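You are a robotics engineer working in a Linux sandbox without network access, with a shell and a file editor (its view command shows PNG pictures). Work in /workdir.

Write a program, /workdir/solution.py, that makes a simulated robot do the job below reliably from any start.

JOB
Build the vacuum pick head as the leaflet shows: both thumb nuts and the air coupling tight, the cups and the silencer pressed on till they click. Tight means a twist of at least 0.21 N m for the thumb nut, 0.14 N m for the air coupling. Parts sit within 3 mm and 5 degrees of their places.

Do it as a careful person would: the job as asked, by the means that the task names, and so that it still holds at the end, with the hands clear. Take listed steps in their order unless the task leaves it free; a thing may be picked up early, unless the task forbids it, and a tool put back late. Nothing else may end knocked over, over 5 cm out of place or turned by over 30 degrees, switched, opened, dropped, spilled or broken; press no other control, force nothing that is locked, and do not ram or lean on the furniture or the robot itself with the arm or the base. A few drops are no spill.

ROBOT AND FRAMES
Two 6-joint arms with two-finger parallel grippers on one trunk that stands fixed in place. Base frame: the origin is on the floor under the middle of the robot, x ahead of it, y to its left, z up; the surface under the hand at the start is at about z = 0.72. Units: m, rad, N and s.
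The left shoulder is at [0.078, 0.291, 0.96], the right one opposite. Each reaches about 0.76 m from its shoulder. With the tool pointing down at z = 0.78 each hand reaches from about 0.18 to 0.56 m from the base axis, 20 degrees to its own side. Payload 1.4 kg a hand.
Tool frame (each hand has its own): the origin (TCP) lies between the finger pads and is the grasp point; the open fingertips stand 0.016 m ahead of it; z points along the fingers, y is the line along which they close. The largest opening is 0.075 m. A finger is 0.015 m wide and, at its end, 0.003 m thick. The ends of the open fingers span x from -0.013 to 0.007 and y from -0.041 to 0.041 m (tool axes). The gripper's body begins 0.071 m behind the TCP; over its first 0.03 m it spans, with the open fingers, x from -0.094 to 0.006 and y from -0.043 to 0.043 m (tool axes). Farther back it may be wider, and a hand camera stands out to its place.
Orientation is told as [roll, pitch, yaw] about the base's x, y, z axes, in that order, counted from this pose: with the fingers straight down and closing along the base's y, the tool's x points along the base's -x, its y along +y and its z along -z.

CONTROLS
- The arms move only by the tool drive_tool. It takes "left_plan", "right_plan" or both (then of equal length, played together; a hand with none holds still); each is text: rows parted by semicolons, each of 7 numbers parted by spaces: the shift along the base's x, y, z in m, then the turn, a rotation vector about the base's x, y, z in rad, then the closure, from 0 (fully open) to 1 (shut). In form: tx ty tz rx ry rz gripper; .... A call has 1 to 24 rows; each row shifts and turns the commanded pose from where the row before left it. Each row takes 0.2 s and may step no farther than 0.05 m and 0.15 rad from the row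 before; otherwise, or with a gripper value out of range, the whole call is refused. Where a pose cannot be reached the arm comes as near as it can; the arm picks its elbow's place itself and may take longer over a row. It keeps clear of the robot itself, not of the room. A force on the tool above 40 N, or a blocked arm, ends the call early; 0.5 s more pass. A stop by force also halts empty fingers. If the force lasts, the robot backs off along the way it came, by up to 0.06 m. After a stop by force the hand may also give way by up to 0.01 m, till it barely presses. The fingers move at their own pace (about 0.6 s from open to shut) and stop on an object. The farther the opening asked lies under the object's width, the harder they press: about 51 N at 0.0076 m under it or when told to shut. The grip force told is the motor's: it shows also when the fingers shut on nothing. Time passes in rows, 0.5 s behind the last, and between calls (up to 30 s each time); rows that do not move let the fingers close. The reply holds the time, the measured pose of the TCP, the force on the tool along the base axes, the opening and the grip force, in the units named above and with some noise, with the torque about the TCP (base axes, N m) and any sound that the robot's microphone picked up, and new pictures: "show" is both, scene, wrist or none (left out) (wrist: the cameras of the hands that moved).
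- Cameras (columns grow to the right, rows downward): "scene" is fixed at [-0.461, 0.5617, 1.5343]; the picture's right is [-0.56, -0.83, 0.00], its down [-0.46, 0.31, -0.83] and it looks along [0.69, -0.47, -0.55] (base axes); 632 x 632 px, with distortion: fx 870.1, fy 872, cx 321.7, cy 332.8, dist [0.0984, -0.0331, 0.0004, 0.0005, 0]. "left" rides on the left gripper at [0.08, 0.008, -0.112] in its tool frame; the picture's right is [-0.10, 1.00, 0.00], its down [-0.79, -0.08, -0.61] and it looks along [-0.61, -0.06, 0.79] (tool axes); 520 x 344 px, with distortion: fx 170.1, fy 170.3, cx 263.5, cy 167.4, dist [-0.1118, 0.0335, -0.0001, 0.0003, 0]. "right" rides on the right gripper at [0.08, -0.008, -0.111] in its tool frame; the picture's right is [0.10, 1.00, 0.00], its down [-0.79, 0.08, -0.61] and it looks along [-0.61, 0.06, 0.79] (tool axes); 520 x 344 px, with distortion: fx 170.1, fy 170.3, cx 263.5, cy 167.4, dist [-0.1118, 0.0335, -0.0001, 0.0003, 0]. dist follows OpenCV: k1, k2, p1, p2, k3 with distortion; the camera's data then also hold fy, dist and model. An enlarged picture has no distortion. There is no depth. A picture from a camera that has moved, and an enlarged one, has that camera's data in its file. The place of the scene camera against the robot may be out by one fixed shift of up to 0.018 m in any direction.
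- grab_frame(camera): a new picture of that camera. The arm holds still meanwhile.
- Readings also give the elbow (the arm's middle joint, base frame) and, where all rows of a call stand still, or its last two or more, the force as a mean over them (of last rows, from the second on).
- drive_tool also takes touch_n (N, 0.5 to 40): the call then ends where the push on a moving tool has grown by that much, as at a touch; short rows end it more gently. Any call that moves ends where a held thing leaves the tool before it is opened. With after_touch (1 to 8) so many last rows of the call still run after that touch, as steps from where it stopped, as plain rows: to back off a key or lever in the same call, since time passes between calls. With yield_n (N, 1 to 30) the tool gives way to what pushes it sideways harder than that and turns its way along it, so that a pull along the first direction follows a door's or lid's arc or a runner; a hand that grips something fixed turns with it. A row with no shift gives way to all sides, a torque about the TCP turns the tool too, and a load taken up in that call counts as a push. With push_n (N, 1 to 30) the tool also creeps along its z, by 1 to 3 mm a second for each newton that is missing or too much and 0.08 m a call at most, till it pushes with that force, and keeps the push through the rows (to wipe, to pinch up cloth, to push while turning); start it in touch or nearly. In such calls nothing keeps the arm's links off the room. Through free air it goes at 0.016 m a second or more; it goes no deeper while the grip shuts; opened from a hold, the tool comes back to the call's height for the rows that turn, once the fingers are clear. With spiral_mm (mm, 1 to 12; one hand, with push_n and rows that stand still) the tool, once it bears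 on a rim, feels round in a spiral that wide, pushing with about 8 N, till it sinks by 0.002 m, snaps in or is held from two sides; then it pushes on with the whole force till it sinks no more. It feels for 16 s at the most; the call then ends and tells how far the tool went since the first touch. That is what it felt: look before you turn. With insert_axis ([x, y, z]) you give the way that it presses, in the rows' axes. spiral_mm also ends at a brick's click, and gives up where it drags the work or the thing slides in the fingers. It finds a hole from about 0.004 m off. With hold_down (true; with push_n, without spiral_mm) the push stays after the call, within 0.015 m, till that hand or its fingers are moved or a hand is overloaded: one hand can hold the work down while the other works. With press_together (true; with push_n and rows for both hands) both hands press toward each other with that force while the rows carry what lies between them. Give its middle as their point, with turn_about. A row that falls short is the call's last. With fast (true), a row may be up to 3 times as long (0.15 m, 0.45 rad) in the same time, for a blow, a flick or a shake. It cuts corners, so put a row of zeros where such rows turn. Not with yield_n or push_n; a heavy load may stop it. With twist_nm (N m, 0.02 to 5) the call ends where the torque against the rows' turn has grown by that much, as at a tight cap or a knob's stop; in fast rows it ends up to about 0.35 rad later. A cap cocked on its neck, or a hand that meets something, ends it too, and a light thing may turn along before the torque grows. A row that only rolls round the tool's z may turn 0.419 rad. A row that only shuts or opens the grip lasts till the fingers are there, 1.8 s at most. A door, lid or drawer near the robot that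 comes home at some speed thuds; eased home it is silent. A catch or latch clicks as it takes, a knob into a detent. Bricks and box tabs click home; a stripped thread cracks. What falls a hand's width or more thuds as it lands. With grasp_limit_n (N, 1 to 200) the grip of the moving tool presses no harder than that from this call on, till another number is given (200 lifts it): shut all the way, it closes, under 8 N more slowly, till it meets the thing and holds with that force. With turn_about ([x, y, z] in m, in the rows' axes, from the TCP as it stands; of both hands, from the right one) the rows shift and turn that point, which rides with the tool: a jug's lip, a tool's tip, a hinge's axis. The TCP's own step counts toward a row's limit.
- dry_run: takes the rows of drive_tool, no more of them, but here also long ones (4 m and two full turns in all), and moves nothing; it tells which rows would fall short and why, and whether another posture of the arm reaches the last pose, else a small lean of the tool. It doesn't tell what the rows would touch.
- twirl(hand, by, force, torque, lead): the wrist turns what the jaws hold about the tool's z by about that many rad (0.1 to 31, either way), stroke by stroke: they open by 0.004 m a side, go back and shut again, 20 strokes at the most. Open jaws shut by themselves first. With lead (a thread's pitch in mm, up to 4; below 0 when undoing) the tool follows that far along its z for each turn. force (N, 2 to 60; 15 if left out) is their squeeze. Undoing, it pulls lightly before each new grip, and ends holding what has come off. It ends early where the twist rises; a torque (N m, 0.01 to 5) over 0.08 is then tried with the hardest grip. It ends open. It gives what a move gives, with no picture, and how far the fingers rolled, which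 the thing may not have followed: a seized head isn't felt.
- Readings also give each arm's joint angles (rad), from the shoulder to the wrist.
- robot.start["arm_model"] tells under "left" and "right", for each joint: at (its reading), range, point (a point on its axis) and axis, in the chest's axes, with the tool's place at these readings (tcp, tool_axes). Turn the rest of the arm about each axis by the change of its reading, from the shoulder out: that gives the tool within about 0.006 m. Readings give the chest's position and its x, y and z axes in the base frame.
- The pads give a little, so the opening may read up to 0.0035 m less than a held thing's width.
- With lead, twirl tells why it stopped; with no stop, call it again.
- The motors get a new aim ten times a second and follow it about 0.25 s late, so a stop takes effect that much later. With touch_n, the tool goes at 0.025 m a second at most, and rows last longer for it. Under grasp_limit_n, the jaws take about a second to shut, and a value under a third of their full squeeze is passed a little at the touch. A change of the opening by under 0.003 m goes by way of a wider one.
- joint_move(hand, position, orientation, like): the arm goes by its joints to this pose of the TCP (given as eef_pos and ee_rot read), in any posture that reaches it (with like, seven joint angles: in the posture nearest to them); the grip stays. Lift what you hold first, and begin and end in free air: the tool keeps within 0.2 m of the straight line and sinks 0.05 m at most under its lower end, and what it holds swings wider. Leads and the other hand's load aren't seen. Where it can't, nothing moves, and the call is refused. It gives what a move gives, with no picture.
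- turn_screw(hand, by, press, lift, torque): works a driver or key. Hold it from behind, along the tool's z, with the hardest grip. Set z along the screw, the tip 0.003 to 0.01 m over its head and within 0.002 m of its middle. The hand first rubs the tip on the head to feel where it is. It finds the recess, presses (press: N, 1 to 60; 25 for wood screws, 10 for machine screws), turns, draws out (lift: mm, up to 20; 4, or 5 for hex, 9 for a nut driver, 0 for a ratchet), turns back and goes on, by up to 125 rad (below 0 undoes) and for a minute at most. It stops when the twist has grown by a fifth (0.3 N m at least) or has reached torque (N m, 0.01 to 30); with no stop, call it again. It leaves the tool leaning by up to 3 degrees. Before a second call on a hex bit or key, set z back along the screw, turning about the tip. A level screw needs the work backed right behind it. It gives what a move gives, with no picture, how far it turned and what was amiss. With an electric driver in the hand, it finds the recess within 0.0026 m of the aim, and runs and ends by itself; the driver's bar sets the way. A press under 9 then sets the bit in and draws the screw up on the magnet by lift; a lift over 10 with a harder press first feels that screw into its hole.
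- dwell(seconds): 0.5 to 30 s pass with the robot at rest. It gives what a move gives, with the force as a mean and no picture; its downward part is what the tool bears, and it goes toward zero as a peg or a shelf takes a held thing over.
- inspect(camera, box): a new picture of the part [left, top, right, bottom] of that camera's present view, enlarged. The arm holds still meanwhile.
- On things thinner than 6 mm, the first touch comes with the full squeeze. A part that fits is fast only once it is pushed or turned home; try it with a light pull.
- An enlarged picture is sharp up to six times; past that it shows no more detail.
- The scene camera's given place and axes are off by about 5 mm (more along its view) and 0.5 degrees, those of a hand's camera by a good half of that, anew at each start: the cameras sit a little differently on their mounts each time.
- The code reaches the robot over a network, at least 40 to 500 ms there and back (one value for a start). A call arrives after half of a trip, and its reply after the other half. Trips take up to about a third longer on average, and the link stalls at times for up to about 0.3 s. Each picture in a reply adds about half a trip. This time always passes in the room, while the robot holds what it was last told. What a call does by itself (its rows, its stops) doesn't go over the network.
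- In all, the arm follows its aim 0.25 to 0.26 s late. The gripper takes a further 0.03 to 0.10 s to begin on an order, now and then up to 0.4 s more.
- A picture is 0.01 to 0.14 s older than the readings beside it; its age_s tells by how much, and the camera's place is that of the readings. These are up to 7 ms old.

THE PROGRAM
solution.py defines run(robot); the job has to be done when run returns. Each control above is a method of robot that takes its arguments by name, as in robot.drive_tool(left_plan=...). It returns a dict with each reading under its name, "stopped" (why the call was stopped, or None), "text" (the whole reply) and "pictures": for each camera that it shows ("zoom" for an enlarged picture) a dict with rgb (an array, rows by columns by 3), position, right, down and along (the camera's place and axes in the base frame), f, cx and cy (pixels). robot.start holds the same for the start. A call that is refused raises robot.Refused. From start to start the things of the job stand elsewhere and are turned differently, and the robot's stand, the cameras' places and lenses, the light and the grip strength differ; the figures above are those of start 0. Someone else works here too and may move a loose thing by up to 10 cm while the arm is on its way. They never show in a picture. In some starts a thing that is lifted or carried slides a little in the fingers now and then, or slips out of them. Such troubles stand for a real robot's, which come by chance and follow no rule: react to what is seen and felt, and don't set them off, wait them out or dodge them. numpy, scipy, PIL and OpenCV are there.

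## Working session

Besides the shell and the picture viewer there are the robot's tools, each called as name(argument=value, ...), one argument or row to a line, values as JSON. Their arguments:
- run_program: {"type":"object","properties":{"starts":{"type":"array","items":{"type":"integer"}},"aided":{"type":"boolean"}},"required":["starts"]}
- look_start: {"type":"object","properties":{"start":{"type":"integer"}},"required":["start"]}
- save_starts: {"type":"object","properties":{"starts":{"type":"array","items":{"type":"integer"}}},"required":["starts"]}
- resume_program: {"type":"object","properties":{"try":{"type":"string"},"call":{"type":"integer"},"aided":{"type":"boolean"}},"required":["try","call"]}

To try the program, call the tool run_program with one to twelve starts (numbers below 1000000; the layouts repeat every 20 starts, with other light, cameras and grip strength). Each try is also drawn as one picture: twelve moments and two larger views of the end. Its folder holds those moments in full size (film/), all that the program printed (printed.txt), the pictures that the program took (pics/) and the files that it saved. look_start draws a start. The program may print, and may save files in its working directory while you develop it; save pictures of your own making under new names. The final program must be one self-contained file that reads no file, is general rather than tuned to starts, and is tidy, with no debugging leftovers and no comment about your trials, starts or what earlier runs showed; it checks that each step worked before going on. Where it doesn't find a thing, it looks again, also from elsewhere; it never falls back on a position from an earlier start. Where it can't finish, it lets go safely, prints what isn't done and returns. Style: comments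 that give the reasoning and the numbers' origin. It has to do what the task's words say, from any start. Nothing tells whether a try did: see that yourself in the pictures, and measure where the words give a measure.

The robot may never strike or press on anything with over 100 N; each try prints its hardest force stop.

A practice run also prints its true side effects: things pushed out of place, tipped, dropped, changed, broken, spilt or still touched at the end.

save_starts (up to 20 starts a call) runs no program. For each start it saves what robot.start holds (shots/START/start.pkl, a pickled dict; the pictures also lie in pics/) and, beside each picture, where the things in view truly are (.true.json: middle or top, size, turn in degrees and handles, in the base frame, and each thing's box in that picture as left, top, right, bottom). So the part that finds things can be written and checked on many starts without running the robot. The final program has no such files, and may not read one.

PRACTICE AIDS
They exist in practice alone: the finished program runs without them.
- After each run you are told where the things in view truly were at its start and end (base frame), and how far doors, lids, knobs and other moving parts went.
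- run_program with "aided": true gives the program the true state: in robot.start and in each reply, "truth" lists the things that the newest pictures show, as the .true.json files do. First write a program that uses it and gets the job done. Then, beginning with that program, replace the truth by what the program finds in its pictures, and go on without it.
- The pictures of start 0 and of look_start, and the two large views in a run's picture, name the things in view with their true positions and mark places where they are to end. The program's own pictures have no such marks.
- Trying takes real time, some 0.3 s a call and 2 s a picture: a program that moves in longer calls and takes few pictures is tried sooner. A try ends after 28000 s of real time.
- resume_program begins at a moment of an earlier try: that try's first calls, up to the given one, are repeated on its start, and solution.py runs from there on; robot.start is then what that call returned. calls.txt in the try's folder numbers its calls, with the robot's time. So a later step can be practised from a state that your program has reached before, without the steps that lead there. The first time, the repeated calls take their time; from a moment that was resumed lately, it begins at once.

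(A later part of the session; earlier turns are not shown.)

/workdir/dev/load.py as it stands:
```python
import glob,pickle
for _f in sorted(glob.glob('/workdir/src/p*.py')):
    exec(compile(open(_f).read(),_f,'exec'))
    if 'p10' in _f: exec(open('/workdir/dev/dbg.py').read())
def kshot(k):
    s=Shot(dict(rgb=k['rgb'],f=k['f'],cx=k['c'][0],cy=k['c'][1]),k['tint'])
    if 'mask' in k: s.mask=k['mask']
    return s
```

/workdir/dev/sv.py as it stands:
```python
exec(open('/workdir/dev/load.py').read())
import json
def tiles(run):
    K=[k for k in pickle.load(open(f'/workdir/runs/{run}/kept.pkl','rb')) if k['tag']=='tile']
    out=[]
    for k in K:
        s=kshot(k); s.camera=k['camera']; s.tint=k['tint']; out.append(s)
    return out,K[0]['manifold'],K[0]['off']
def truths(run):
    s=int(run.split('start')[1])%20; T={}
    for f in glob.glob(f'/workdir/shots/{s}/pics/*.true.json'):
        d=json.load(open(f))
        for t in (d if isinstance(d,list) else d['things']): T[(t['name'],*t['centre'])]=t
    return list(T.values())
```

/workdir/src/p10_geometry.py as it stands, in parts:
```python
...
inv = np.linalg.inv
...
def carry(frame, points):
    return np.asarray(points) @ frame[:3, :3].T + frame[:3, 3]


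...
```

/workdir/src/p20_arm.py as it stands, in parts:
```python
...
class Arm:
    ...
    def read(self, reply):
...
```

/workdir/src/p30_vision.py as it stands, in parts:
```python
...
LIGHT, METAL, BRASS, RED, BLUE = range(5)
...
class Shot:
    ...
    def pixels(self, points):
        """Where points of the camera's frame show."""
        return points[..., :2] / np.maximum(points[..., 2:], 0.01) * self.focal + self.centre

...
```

run_program(
  starts=[0,19,13,11,9,6,12,1,18,17],
  aided=true,
)

```text
start 0: the program crashed; ended at 141 s after 103 calls; force stops 0; side effects: none; picture: runs/026_start0/film.png
truly, at the start (base frame, m): vacuum manifold middle [0.42, -0.013, 0.749], turned -92.0 degrees; brass stem middle [0.325, 0.308, 0.759], turned -103.0 degrees; brass stem middle [0.314, 0.259, 0.759], turned -103.0 degrees; brass stem middle [0.392, 0.293, 0.759], turned 161.0 degrees; brass stem middle [0.362, 0.248, 0.759], turned -103.0 degrees; brass stem middle [0.433, 0.273, 0.759], turned 150.0 degrees; brass stem middle [0.411, 0.236, 0.759], turned -103.0 degrees; keeper plate middle [0.294, -0.051, 0.74], turned -95.0 degrees; suction cup middle [0.377, -0.239, 0.744], turned -90.0 degrees; suction cup middle [0.377, -0.289, 0.744], turned -90.0 degrees; suction cup middle [0.427, -0.239, 0.744], turned -90.0 degrees; suction cup middle [0.427, -0.289, 0.744], turned -90.0 degrees; suction cup middle [0.477, -0.239, 0.744], turned -90.0 degrees; suction cup middle [0.47, -0.28, 0.744], turned -123.0 degrees; thumb nut middle [0.527, -0.239, 0.739], turned -90.0 degrees; thumb nut middle [0.527, -0.289, 0.739], turned -90.0 degrees
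truly, at the end (base frame, m): vacuum manifold middle [0.42, -0.013, 0.749], turned -92.0 degrees; brass stem middle [0.325, 0.308, 0.759], turned -103.0 degrees; brass stem middle [0.314, 0.259, 0.759], turned -103.0 degrees; brass stem middle [0.392, 0.293, 0.759], turned 161.0 degrees; brass stem middle [0.362, 0.248, 0.759], turned -103.0 degrees; brass stem middle [0.433, 0.273, 0.759], turned 150.0 degrees; brass stem middle [0.411, 0.236, 0.759], turned -103.0 degrees; keeper plate middle [0.294, -0.051, 0.74], turned -95.0 degrees; suction cup middle [0.377, -0.239, 0.744], turned -90.0 degrees; suction cup middle [0.377, -0.289, 0.744], turned -90.0 degrees; suction cup middle [0.427, -0.239, 0.744], turned -90.0 degrees; suction cup middle [0.427, -0.289, 0.744], turned -90.0 degrees; suction cup middle [0.477, -0.239, 0.744], turned -90.0 degrees; suction cup middle [0.47, -0.28, 0.744], turned -123.0 degrees; thumb nut middle [0.527, -0.239, 0.739], turned -90.0 degrees; thumb nut middle [0.527, -0.289, 0.739], turned -90.0 degrees
[8] eye 238/1.00 [ 2.51  0.42 -1.2  -3.75  0.03  3.17]
[10] search 0.69 [ 0.45 -0.02 -1.57]
[31] eye 239/0.99 [-2.55  1.07  4.36 -2.11 -0.43  1.87]
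[47] manifold [447.07  -8.14 -91.41] [445.98 -13.91 754.  ] -92.0
Traceback (most recent call last):
  File "solution.py", line 1174, in run
    R.move(pose((.36, -.12, .95), A), opening=.03); R.rest()
    ~~~~~~^^^^^^^^^^^^^^^^^^^^^^^^^^^^^^^^^^^^^^^^
  File "solution.py", line 350, in move
    path = np.array(self.route(targets, stride))
                    ~~~~~~~~~~^^^^^^^^^^^^^^^^^
  File "solution.py", line 336, in route
    leg = self.between(joints, self.reach(target), stride)
                               ~~~~~~~~~~^^^^^^^^
  File "solution.py", line 293, in reach
    raise Trouble(f"the {self.side} hand cannot reach {target[:3, 3].round(3)}")
<run_path>.Trouble: the right hand cannot reach [ 0.36 -0.12  0.95]

start 19: the program ran to its end; ended at 135 s after 103 calls; force stops 0; side effects: none; picture: runs/026_start19/film.png
truly, at the start (base frame, m): vacuum manifold middle [0.522, 0.06, 0.749], turned -91.0 degrees; brass stem middle [0.445, 0.307, 0.759], turned -87.0 degrees; brass stem middle [0.447, 0.257, 0.759], turned -87.0 degrees; brass stem middle [0.494, 0.31, 0.759], turned -87.0 degrees; brass stem middle [0.463, 0.151, 0.729], turned -105.0 degrees; brass stem middle [0.544, 0.313, 0.759], turned -87.0 degrees; brass stem middle [0.547, 0.263, 0.759], turned -87.0 degrees; keeper plate middle [0.36, 0.109, 0.74], turned -98.0 degrees; suction cup middle [0.329, -0.213, 0.744], turned -114.0 degrees; suction cup middle [0.308, -0.259, 0.744], turned -114.0 degrees; suction cup middle [0.374, -0.233, 0.744], turned -114.0 degrees; suction cup middle [0.354, -0.279, 0.744], turned -114.0 degrees; suction cup middle [0.42, -0.253, 0.744], turned -114.0 degrees; suction cup middle [0.394, -0.285, 0.744], turned -153.0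 degrees; thumb nut middle [0.466, -0.274, 0.739], turned -114.0 degrees; thumb nut middle [0.445, -0.319, 0.739], turned -114.0 degrees
truly, at the end (base frame, m): vacuum manifold middle [0.522, 0.06, 0.749], turned -91.0 degrees; brass stem middle [0.445, 0.307, 0.759], turned -87.0 degrees; brass stem middle [0.447, 0.257, 0.759], turned -87.0 degrees; brass stem middle [0.494, 0.31, 0.759], turned -87.0 degrees; brass stem middle [0.463, 0.151, 0.729], turned -105.0 degrees; brass stem middle [0.544, 0.313, 0.759], turned -87.0 degrees; brass stem middle [0.547, 0.263, 0.759], turned -87.0 degrees; keeper plate middle [0.36, 0.109, 0.74], turned -98.0 degrees; suction cup middle [0.329, -0.213, 0.744], turned -114.0 degrees; suction cup middle [0.308, -0.259, 0.744], turned -114.0 degrees; suction cup middle [0.374, -0.233, 0.744], turned -114.0 degrees; suction cup middle [0.354, -0.279, 0.744], turned -114.0 degrees; suction cup middle [0.42, -0.253, 0.744], turned -114.0 degrees; suction cup middle [0.394, -0.285, 0.744], turned -153.0 degrees; thumb nut middle [0.466, -0.274, 0.739], turned -114.0 degrees; thumb nut middle [0.445, -0.319, 0.739], turned -114.0 degrees
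[8] eye 244/1.00 [-1.14 -1.25  3.71 -2.48  2.61 -2.5 ]
[10] search 0.4 [ 0.57  0.11 -1.57]
[11] man 391/0.81 [ 18.23 -21.08  25.37  52.2   56.67  19.3 ]
[31] eye 237/1.00 [-2.12 -1.03  1.63 -1.21 -2.98  2.86]
[47] manifold [535.22  68.79 -90.03] [548.    59.55 754.  ] -91.0

start 13: the program ran to its end; ended at 126 s after 103 calls; force stops 0; side effects: none; picture: runs/026_start13/film.png
truly, at the start (base frame, m): vacuum manifold middle [0.478, 0.029, 0.749], turned 86.0 degrees; brass stem middle [0.352, 0.302, 0.759], turned -59.0 degrees; brass stem middle [0.378, 0.259, 0.759], turned -59.0 degrees; brass stem middle [0.395, 0.328, 0.759], turned -59.0 degrees; brass stem middle [0.42, 0.285, 0.759], turned -59.0 degrees; brass stem middle [0.437, 0.354, 0.759], turned -59.0 degrees; brass stem middle [0.47, 0.325, 0.759], turned -36.0 degrees; keeper plate middle [0.288, 0.002, 0.74], turned -86.0 degrees; suction cup middle [0.381, -0.188, 0.744], turned -106.0 degrees; suction cup middle [0.367, -0.236, 0.744], turned -106.0 degrees; suction cup middle [0.441, -0.226, 0.741], turned -131.0 degrees; suction cup middle [0.415, -0.25, 0.744], turned -106.0 degrees; suction cup middle [0.477, -0.215, 0.744], turned -106.0 degrees; suction cup middle [0.463, -0.263, 0.744], turned -106.0 degrees; thumb nut middle [0.525, -0.229, 0.739], turned -106.0 degrees; thumb nut middle [0.512, -0.277, 0.739], turned -106.0 degrees
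truly, at the end (base frame, m): vacuum manifold middle [0.478, 0.029, 0.749], turned 86.0 degrees; brass stem middle [0.352, 0.302, 0.759], turned -59.0 degrees; brass stem middle [0.378, 0.259, 0.759], turned -59.0 degrees; brass stem middle [0.395, 0.328, 0.759], turned -59.0 degrees; brass stem middle [0.42, 0.285, 0.759], turned -59.0 degrees; brass stem middle [0.437, 0.354, 0.759], turned -59.0 degrees; brass stem middle [0.47, 0.325, 0.759], turned -36.0 degrees; keeper plate middle [0.288, 0.002, 0.74], turned -86.0 degrees; suction cup middle [0.381, -0.188, 0.744], turned -106.0 degrees; suction cup middle [0.367, -0.236, 0.744], turned -106.0 degrees; suction cup middle [0.441, -0.226, 0.741], turned -131.0 degrees; suction cup middle [0.415, -0.25, 0.744], turned -106.0 degrees; suction cup middle [0.477, -0.215, 0.744], turned -106.0 degrees; suction cup middle [0.463, -0.263, 0.744], turned -106.0 degrees; thumb nut middle [0.525, -0.229, 0.739], turned -106.0 degrees; thumb nut middle [0.512, -0.277, 0.739], turned -106.0 degrees
[8] eye 241/1.00 [ 0.54  0.06  1.85 -3.15  7.38  0.88]
[10] search 0.65 [0.44 0.03 1.48]
[31] eye 230/0.99 [-1.65  1.63 -2.38  1.81 -5.29  7.55]
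[47] manifold [459.23  26.97  85.24] [452.06  30.81 754.  ] 86.0

start 11: the program ran to its end; ended at 131 s after 103 calls; force stops 0; side effects: none; picture: runs/026_start11/film.png
truly, at the start (base frame, m): vacuum manifold middle [0.583, 0.031, 0.749], turned 111.0 degrees; brass stem middle [0.454, 0.363, 0.759], turned -120.0 degrees; brass stem middle [0.428, 0.32, 0.759], turned -120.0 degrees; brass stem middle [0.497, 0.338, 0.759], turned -120.0 degrees; brass stem middle [0.472, 0.295, 0.759], turned -120.0 degrees; brass stem middle [0.54, 0.313, 0.759], turned -120.0 degrees; brass stem middle [0.495, 0.265, 0.759], turned -106.0 degrees; keeper plate middle [0.425, 0.023, 0.74], turned -89.0 degrees; suction cup middle [0.519, -0.27, 0.744], turned -73.0 degrees; suction cup middle [0.533, -0.318, 0.744], turned -73.0 degrees; suction cup middle [0.567, -0.256, 0.744], turned -73.0 degrees; suction cup middle [0.581, -0.304, 0.744], turned -73.0 degrees; suction cup middle [0.615, -0.241, 0.744], turned -73.0 degrees; suction cup middle [0.629, -0.289, 0.744], turned -73.0 degrees; thumb nut middle [0.663, -0.227, 0.739], turned -73.0 degrees; thumb nut middle [0.677, -0.275, 0.739], turned -73.0 degrees
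truly, at the end (base frame, m): vacuum manifold middle [0.583, 0.031, 0.749], turned 111.0 degrees; brass stem middle [0.454, 0.363, 0.759], turned -120.0 degrees; brass stem middle [0.428, 0.32, 0.759], turned -120.0 degrees; brass stem middle [0.497, 0.338, 0.759], turned -120.0 degrees; brass stem middle [0.472, 0.295, 0.759], turned -120.0 degrees; brass stem middle [0.54, 0.313, 0.759], turned -120.0 degrees; brass stem middle [0.495, 0.265, 0.759], turned -106.0 degrees; keeper plate middle [0.425, 0.023, 0.74], turned -89.0 degrees; suction cup middle [0.519, -0.27, 0.744], turned -73.0 degrees; suction cup middle [0.533, -0.318, 0.744], turned -73.0 degrees; suction cup middle [0.567, -0.256, 0.744], turned -73.0 degrees; suction cup middle [0.581, -0.304, 0.744], turned -73.0 degrees; suction cup middle [0.615, -0.241, 0.744], turned -73.0 degrees; suction cup middle [0.629, -0.289, 0.744], turned -73.0 degrees; thumb nut middle [0.663, -0.227, 0.739], turned -73.0 degrees; thumb nut middle [0.677, -0.275, 0.739], turned -73.0 degrees
[8] eye 241/1.00 [1.4  0.67 0.66 1.25 3.07 1.02]
[10] search 0.66 [0.56 0.02 1.92]
[31] eye 229/1.00 [ 0.44 -0.7  -5.74  0.23  4.58  3.15]
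[47] manifold [558.65  16.22 110.12] [558.73  21.68 754.  ] 111.0

start 9: the program ran to its end; ended at 131 s after 103 calls; force stops 0; side effects: none; picture: runs/026_start9/film.png
truly, at the start (base frame, m): vacuum manifold middle [0.526, -0.011, 0.749], turned -71.0 degrees; brass stem middle [0.533, 0.27, 0.759], turned -88.0 degrees; brass stem middle [0.535, 0.221, 0.759], turned -88.0 degrees; brass stem middle [0.583, 0.273, 0.759], turned -88.0 degrees; brass stem middle [0.585, 0.223, 0.759], turned -88.0 degrees; brass stem middle [0.633, 0.275, 0.759], turned -88.0 degrees; brass stem middle [0.635, 0.225, 0.759], turned -88.0 degrees; keeper plate middle [0.376, 0.063, 0.74], turned -78.0 degrees; suction cup middle [0.373, -0.295, 0.744], turned -83.0 degrees; suction cup middle [0.379, -0.345, 0.744], turned -83.0 degrees; suction cup middle [0.423, -0.289, 0.744], turned -83.0 degrees; suction cup middle [0.429, -0.339, 0.744], turned -83.0 degrees; suction cup middle [0.473, -0.283, 0.744], turned -83.0 degrees; suction cup middle [0.479, -0.333, 0.744], turned -83.0 degrees; thumb nut middle [0.522, -0.277, 0.739], turned -83.0 degrees; thumb nut middle [0.528, -0.327, 0.739], turned -83.0 degrees
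truly, at the end (base frame, m): vacuum manifold middle [0.526, -0.011, 0.749], turned -71.0 degrees; brass stem middle [0.533, 0.27, 0.759], turned -88.0 degrees; brass stem middle [0.535, 0.221, 0.759], turned -88.0 degrees; brass stem middle [0.583, 0.273, 0.759], turned -88.0 degrees; brass stem middle [0.585, 0.223, 0.759], turned -88.0 degrees; brass stem middle [0.633, 0.275, 0.759], turned -88.0 degrees; brass stem middle [0.635, 0.225, 0.759], turned -88.0 degrees; keeper plate middle [0.376, 0.063, 0.74], turned -78.0 degrees; suction cup middle [0.373, -0.295, 0.744], turned -83.0 degrees; suction cup middle [0.379, -0.345, 0.744], turned -83.0 degrees; suction cup middle [0.423, -0.289, 0.744], turned -83.0 degrees; suction cup middle [0.429, -0.339, 0.744], turned -83.0 degrees; suction cup middle [0.473, -0.283, 0.744], turned -83.0 degrees; suction cup middle [0.479, -0.333, 0.744], turned -83.0 degrees; thumb nut middle [0.522, -0.277, 0.739], turned -83.0 degrees; thumb nut middle [0.528, -0.327, 0.739], turned -83.0 degrees
[8] eye 234/1.00 [-0.89  1.7  -1.21  2.61  0.6  -0.68]
[10] search 0.58 [ 0.57  0.01 -1.22]
[31] eye 242/1.00 [-2.8  -2.86  4.66  0.4  -4.12  7.95]
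[47] manifold [540.64  -2.69 -71.51] [550.58  -2.54 754.  ] -71.0

start 6: the program ran to its end; ended at 126 s after 103 calls; force stops 0; side effects: none; picture: runs/026_start6/film.png
truly, at the start (base frame, m): vacuum manifold middle [0.516, -0.057, 0.749], turned 85.0 degrees; brass stem middle [0.366, 0.24, 0.759], turned -108.0 degrees; brass stem middle [0.351, 0.192, 0.759], turned -108.0 degrees; brass stem middle [0.414, 0.224, 0.759], turned -108.0 degrees; brass stem middle [0.449, 0.189, 0.74], turned -75.0 degrees; brass stem middle [0.461, 0.209, 0.759], turned -108.0 degrees; brass stem middle [0.446, 0.161, 0.759], turned -108.0 degrees; keeper plate middle [0.416, -0.042, 0.74], turned -89.0 degrees; suction cup middle [0.43, -0.273, 0.744], turned -92.0 degrees; suction cup middle [0.429, -0.323, 0.744], turned -92.0 degrees; suction cup middle [0.48, -0.274, 0.744], turned -92.0 degrees; suction cup middle [0.479, -0.324, 0.744], turned -92.0 degrees; suction cup middle [0.53, -0.276, 0.744], turned -92.0 degrees; suction cup middle [0.529, -0.326, 0.744], turned -92.0 degrees; thumb nut middle [0.58, -0.277, 0.739], turned -92.0 degrees; thumb nut middle [0.579, -0.327, 0.739], turned -92.0 degrees
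truly, at the end (base frame, m): vacuum manifold middle [0.516, -0.057, 0.749], turned 85.0 degrees; brass stem middle [0.366, 0.24, 0.759], turned -108.0 degrees; brass stem middle [0.351, 0.192, 0.759], turned -108.0 degrees; brass stem middle [0.414, 0.224, 0.759], turned -108.0 degrees; brass stem middle [0.449, 0.189, 0.74], turned -75.0 degrees; brass stem middle [0.461, 0.209, 0.759], turned -108.0 degrees; brass stem middle [0.446, 0.161, 0.759], turned -108.0 degrees; keeper plate middle [0.416, -0.042, 0.74], turned -89.0 degrees; suction cup middle [0.43, -0.273, 0.744], turned -92.0 degrees; suction cup middle [0.429, -0.323, 0.744], turned -92.0 degrees; suction cup middle [0.48, -0.274, 0.744], turned -92.0 degrees; suction cup middle [0.479, -0.324, 0.744], turned -92.0 degrees; suction cup middle [0.53, -0.276, 0.744], turned -92.0 degrees; suction cup middle [0.529, -0.326, 0.744], turned -92.0 degrees; thumb nut middle [0.58, -0.277, 0.739], turned -92.0 degrees; thumb nut middle [0.579, -0.327, 0.739], turned -92.0 degrees
[8] eye 233/1.00 [ 2.19  0.29 -3.9   0.03  2.21 -3.85]
[10] search 0.55 [ 0.52 -0.04  1.48]
[31] eye 239/1.00 [ 1.48  1.8  -0.14  1.45  1.2  -2.32]
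[47] manifold [479.31 -52.87  84.95] [490.1  -54.73 754.  ] 85.0

start 12: the program ran to its end; ended at 130 s after 103 calls; force stops 0; side effects: none; picture: runs/026_start12/film.png
truly, at the start (base frame, m): vacuum manifold middle [0.58, 0.037, 0.749], turned -101.0 degrees; brass stem middle [0.399, 0.354, 0.759], turned -100.0 degrees; brass stem middle [0.378, 0.319, 0.759], turned -40.0 degrees; brass stem middle [0.448, 0.345, 0.759], turned -100.0 degrees; brass stem middle [0.439, 0.295, 0.759], turned -100.0 degrees; brass stem middle [0.497, 0.336, 0.759], turned -100.0 degrees; brass stem middle [0.488, 0.286, 0.759], turned -100.0 degrees; keeper plate middle [0.42, -0.003, 0.74], turned -82.0 degrees; suction cup middle [0.401, -0.214, 0.744], turned -68.0 degrees; suction cup middle [0.373, -0.243, 0.744], turned -120.0 degrees; suction cup middle [0.441, -0.224, 0.744], turned -120.0 degrees; suction cup middle [0.416, -0.268, 0.744], turned -120.0 degrees; suction cup middle [0.484, -0.249, 0.744], turned -120.0 degrees; suction cup middle [0.459, -0.293, 0.744], turned -120.0 degrees; thumb nut middle [0.528, -0.274, 0.739], turned -120.0 degrees; thumb nut middle [0.503, -0.318, 0.739], turned -120.0 degrees
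truly, at the end (base frame, m): vacuum manifold middle [0.58, 0.037, 0.749], turned -101.0 degrees; brass stem middle [0.399, 0.354, 0.759], turned -100.0 degrees; brass stem middle [0.378, 0.319, 0.759], turned -40.0 degrees; brass stem middle [0.448, 0.345, 0.759], turned -100.0 degrees; brass stem middle [0.439, 0.295, 0.759], turned -100.0 degrees; brass stem middle [0.497, 0.336, 0.759], turned -100.0 degrees; brass stem middle [0.488, 0.286, 0.759], turned -100.0 degrees; keeper plate middle [0.42, -0.003, 0.74], turned -82.0 degrees; suction cup middle [0.401, -0.214, 0.744], turned -68.0 degrees; suction cup middle [0.373, -0.243, 0.744], turned -120.0 degrees; suction cup middle [0.441, -0.224, 0.744], turned -120.0 degrees; suction cup middle [0.416, -0.268, 0.744], turned -120.0 degrees; suction cup middle [0.484, -0.249, 0.744], turned -120.0 degrees; suction cup middle [0.459, -0.293, 0.744], turned -120.0 degrees; thumb nut middle [0.528, -0.274, 0.739], turned -120.0 degrees; thumb nut middle [0.503, -0.318, 0.739], turned -120.0 degrees
[8] eye 235/1.00 [-2.51 -2.44  0.52 -3.15  1.77  0.69]
[10] search 0.45 [ 0.59  0.01 -1.75]
[31] eye 242/1.00 [-1.81 -0.85  4.7   4.48  1.29  0.57]
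[47] manifold [ 613.23   35.16 -101.18] [605.52  32.04 754.  ] -101.0

start 1: the program ran to its end; ended at 163 s after 103 calls; force stops 0; side effects: none; picture: runs/026_start1/film.png
truly, at the start (base frame, m): vacuum manifold middle [0.562, -0.06, 0.749], turned -79.0 degrees; brass stem middle [0.381, 0.243, 0.759], turned -106.0 degrees; brass stem middle [0.368, 0.194, 0.759], turned -106.0 degrees; brass stem middle [0.43, 0.229, 0.759], turned -106.0 degrees; brass stem middle [0.428, 0.192, 0.759], turned -140.0 degrees; brass stem middle [0.478, 0.215, 0.759], turned -106.0 degrees; brass stem middle [0.464, 0.167, 0.759], turned -106.0 degrees; keeper plate middle [0.411, -0.079, 0.74], turned -105.0 degrees; suction cup middle [0.437, -0.312, 0.744], turned -77.0 degrees; suction cup middle [0.448, -0.361, 0.744], turned -77.0 degrees; suction cup middle [0.485, -0.301, 0.744], turned -77.0 degrees; suction cup middle [0.496, -0.35, 0.744], turned -77.0 degrees; suction cup middle [0.534, -0.29, 0.744], turned -77.0 degrees; suction cup middle [0.545, -0.338, 0.744], turned -77.0 degrees; thumb nut middle [0.583, -0.279, 0.739], turned -77.0 degrees; thumb nut middle [0.594, -0.327, 0.739], turned -77.0 degrees
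truly, at the end (base frame, m): vacuum manifold middle [0.562, -0.06, 0.749], turned -79.0 degrees; brass stem middle [0.381, 0.243, 0.759], turned -106.0 degrees; brass stem middle [0.368, 0.194, 0.759], turned -106.0 degrees; brass stem middle [0.43, 0.229, 0.759], turned -106.0 degrees; brass stem middle [0.428, 0.192, 0.759], turned -140.0 degrees; brass stem middle [0.478, 0.215, 0.759], turned -106.0 degrees; brass stem middle [0.464, 0.167, 0.759], turned -106.0 degrees; keeper plate middle [0.411, -0.079, 0.74], turned -105.0 degrees; suction cup middle [0.437, -0.312, 0.744], turned -77.0 degrees; suction cup middle [0.448, -0.361, 0.744], turned -77.0 degrees; suction cup middle [0.485, -0.301, 0.744], turned -77.0 degrees; suction cup middle [0.496, -0.35, 0.744], turned -77.0 degrees; suction cup middle [0.534, -0.29, 0.744], turned -77.0 degrees; suction cup middle [0.545, -0.338, 0.744], turned -77.0 degrees; thumb nut middle [0.583, -0.279, 0.739], turned -77.0 degrees; thumb nut middle [0.594, -0.327, 0.739], turned -77.0 degrees
[8] eye 240/1.00 [-1.33 -0.67  1.81  0.43  3.11 -2.77]
[10] search 0.58 [ 0.61 -0.05 -1.4 ]
[31] eye 244/1.00 [ 1.34 -2.25  2.89  0.62 -1.29  6.12]
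[47] manifold [591.33 -52.98 -78.54] [587.52 -55.04 754.  ] -79.0

start 18: the program ran to its end; ended at 138 s after 103 calls; force stops 0; side effects: none; picture: runs/026_start18/film.png
truly, at the start (base frame, m): vacuum manifold middle [0.471, 0.092, 0.749], turned -107.0 degrees; brass stem middle [0.311, 0.349, 0.759], turned -86.0 degrees; brass stem middle [0.314, 0.299, 0.759], turned -86.0 degrees; brass stem middle [0.361, 0.353, 0.759], turned -86.0 degrees; brass stem middle [0.364, 0.303, 0.759], turned -86.0 degrees; brass stem middle [0.411, 0.356, 0.759], turned -86.0 degrees; brass stem middle [0.414, 0.306, 0.759], turned -86.0 degrees; keeper plate middle [0.31, 0.1, 0.74], turned -85.0 degrees; suction cup middle [0.313, -0.188, 0.744], turned -88.0 degrees; suction cup middle [0.314, -0.238, 0.744], turned -88.0 degrees; suction cup middle [0.371, -0.179, 0.744], turned 91.0 degrees; suction cup middle [0.364, -0.236, 0.744], turned -88.0 degrees; suction cup middle [0.413, -0.185, 0.744], turned -88.0 degrees; suction cup middle [0.414, -0.235, 0.744], turned -88.0 degrees; thumb nut middle [0.462, -0.183, 0.739], turned -88.0 degrees; thumb nut middle [0.464, -0.233, 0.739], turned -88.0 degrees
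truly, at the end (base frame, m): vacuum manifold middle [0.471, 0.092, 0.749], turned -107.0 degrees; brass stem middle [0.311, 0.349, 0.759], turned -86.0 degrees; brass stem middle [0.314, 0.299, 0.759], turned -86.0 degrees; brass stem middle [0.361, 0.353, 0.759], turned -86.0 degrees; brass stem middle [0.364, 0.303, 0.759], turned -86.0 degrees; brass stem middle [0.411, 0.356, 0.759], turned -86.0 degrees; brass stem middle [0.414, 0.306, 0.759], turned -86.0 degrees; keeper plate middle [0.31, 0.1, 0.74], turned -85.0 degrees; suction cup middle [0.313, -0.188, 0.744], turned -88.0 degrees; suction cup middle [0.314, -0.238, 0.744], turned -88.0 degrees; suction cup middle [0.371, -0.179, 0.744], turned 91.0 degrees; suction cup middle [0.364, -0.236, 0.744], turned -88.0 degrees; suction cup middle [0.413, -0.185, 0.744], turned -88.0 degrees; suction cup middle [0.414, -0.235, 0.744], turned -88.0 degrees; thumb nut middle [0.462, -0.183, 0.739], turned -88.0 degrees; thumb nut middle [0.464, -0.233, 0.739], turned -88.0 degrees
[8] eye 232/0.99 [-2.06  0.9  -0.87  2.33 -3.26 -1.01]
[10] search 0.58 [ 0.51  0.1  -1.92]
[31] eye 242/0.99 [ 1.16  0.44  3.46  1.71  0.72 -3.28]
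[47] manifold [ 491.67   80.63 -107.06] [495.86  84.4  754.  ] -107.0

start 17: the program ran to its end; ended at 141 s after 103 calls; force stops 0; side effects: none; picture: runs/026_start17/film.png
truly, at the start (base frame, m): vacuum manifold middle [0.508, -0.034, 0.749], turned 94.0 degrees; brass stem middle [0.362, 0.368, 0.759], turned -122.0 degrees; brass stem middle [0.335, 0.325, 0.759], turned -122.0 degrees; brass stem middle [0.404, 0.341, 0.759], turned -122.0 degrees; brass stem middle [0.378, 0.299, 0.759], turned -122.0 degrees; brass stem middle [0.447, 0.314, 0.759], turned -122.0 degrees; brass stem middle [0.42, 0.272, 0.759], turned -122.0 degrees; keeper plate middle [0.382, -0.078, 0.74], turned -74.0 degrees; suction cup middle [0.404, -0.261, 0.744], turned -90.0 degrees; suction cup middle [0.404, -0.311, 0.744], turned -90.0 degrees; suction cup middle [0.454, -0.261, 0.744], turned -90.0 degrees; suction cup middle [0.454, -0.311, 0.744], turned -90.0 degrees; suction cup middle [0.504, -0.261, 0.744], turned -90.0 degrees; suction cup middle [0.504, -0.311, 0.744], turned -90.0 degrees; thumb nut middle [0.554, -0.262, 0.739], turned -90.0 degrees; thumb nut middle [0.554, -0.312, 0.739], turned -90.0 degrees
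truly, at the end (base frame, m): vacuum manifold middle [0.508, -0.034, 0.749], turned 94.0 degrees; brass stem middle [0.362, 0.368, 0.759], turned -122.0 degrees; brass stem middle [0.335, 0.325, 0.759], turned -122.0 degrees; brass stem middle [0.404, 0.341, 0.759], turned -122.0 degrees; brass stem middle [0.378, 0.299, 0.759], turned -122.0 degrees; brass stem middle [0.447, 0.314, 0.759], turned -122.0 degrees; brass stem middle [0.42, 0.272, 0.759], turned -122.0 degrees; keeper plate middle [0.382, -0.078, 0.74], turned -74.0 degrees; suction cup middle [0.404, -0.261, 0.744], turned -90.0 degrees; suction cup middle [0.404, -0.311, 0.744], turned -90.0 degrees; suction cup middle [0.454, -0.261, 0.744], turned -90.0 degrees; suction cup middle [0.454, -0.311, 0.744], turned -90.0 degrees; suction cup middle [0.504, -0.261, 0.744], turned -90.0 degrees; suction cup middle [0.504, -0.311, 0.744], turned -90.0 degrees; thumb nut middle [0.554, -0.262, 0.739], turned -90.0 degrees; thumb nut middle [0.554, -0.312, 0.739], turned -90.0 degrees
[8] eye 242/1.00 [-2.99  4.07  5.63  6.52  2.96 -2.75]
[10] search 0.68 [ 0.48 -0.04  1.66]
[31] eye 240/1.00 [ 0.91  3.    0.67 -2.58  7.79 -2.12]
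[47] manifold [489.12 -39.36  93.94] [482.06 -35.81 754.  ] 94.0
```

```bash
cd /workdir && cat > /tmp/a.py <<'E'
exec(open('/workdir/dev/sv.py').read())
out=[]
for run in ['026_start19','026_start9','026_start11','026_start17']:
    S,M,off=tiles(run)
    x,y=np.meshgrid(np.arange(.17,.8,.0015),np.arange(-.5,.5,.0015),indexing='ij'); P=np.stack([x,y,0*x+.72],-1)
    V=[]
    for s in S:
        c=carry(inv(s.camera),P); px=s.pixels(c).astype(np.float32)
        im=cv2.remap((s.rgb/s.tint*150).astype(np.float32),px,None,cv2.INTER_LINEAR); ok=cv2.remap(1-s.mask,px,None,cv2.INTER_NEAREST)>0
        im[~ok]=np.nan; V.append(im)
    V=np.array(V); n=np.isfinite(V[...,0]).sum(0)
    im=np.nan_to_num(np.nanmedian(V,0)).clip(0,255).astype(np.uint8)[...,::-1].copy()
    for k,col in ((3,(0,255,255)),(2,(0,0,255))): cv2.drawContours(im,cv2.findContours((n>=k).astype(np.uint8),cv2.RETR_LIST,cv2.CHAIN_APPROX_NONE)[0],-1,col,1)
    out.append(im[::-1,::-1])
cv2.imwrite('view/o.jpg',np.vstack([np.hstack(out[:2]),np.hstack(out[2:])]),[1,90])
E
python3 /tmp/a.py 2>&1 | grep -v -i warn
```

```text
  im=np.nan_to_num(np.nanmedian(V,0)).clip(0,255).astype(np.uint8)[...,::-1].copy()
```

View /workdir/view/o.jpg

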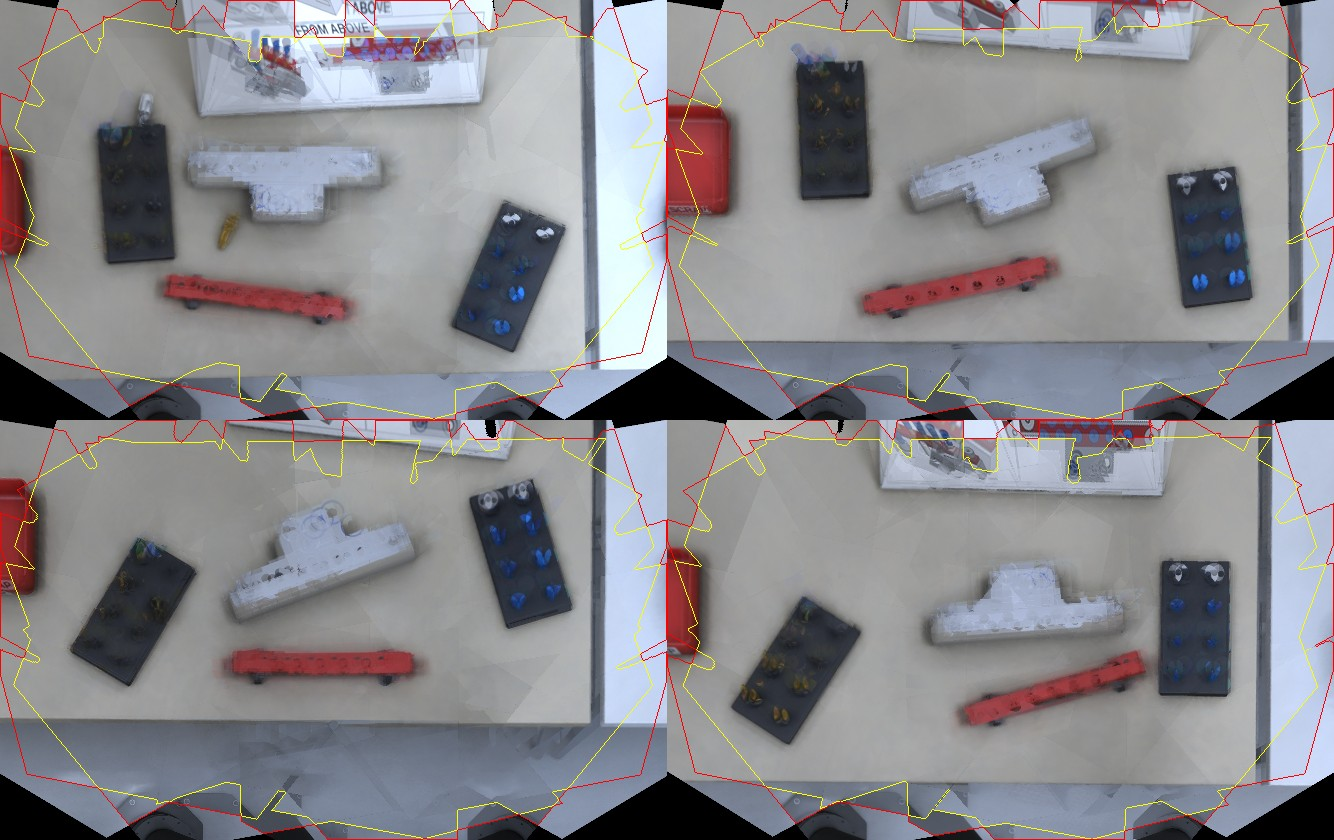

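```bash
cd /workdir && cat > /tmp/a.py <<'E'
exec(open('/workdir/dev/sv.py').read())
def ramp(v,a,b): return np.clip((v-a)/(b-a),0,1)
rows=[]
for run,ks in [('026_start19',(4,)),('026_start9',(4,)),('026_start11',(13,)),('026_start17',(3,)),('026_start0',(10,))]:
    S,M,off=tiles(run)
    for k in ks:
        s=S[k]; light=s.channels[0]; c=s.channels/np.maximum(light,.15)
        brass=ramp(c[BRASS],.2,.45); blue=ramp(c[METAL],.5,.95); red=ramp(c[RED],.4,.8)
        pale=ramp(c[METAL],.04,.11)*(1-blue)*ramp(light,.5,.7); dark=ramp(light,.55,.4)*(1-brass)*(1-blue)*(1-red)
        bare=ramp(np.abs(c[1:]-np.array([0,0,0,-1/3])[:,None,None]).max(0),.1,.05)*ramp(light,.45,.6)
        rows.append(np.hstack([s.rgb[...,::-1],(np.dstack([blue,brass,red])*255+dark[...,None]*60).clip(0,255),np.dstack([pale,pale+bare*.4,pale]).clip(0,1)*255]))
cv2.imwrite('view/o.jpg',cv2.resize(np.vstack(rows),None,fx=.8,fy=.8,interpolation=cv2.INTER_AREA),[1,90])
E
python3 /tmp/a.py
```

```text
[ WARN:0@0.670] global loadsave.cpp:1063 imwrite_ Unsupported depth image for selected encoder is fallbacked to CV_8U.
```

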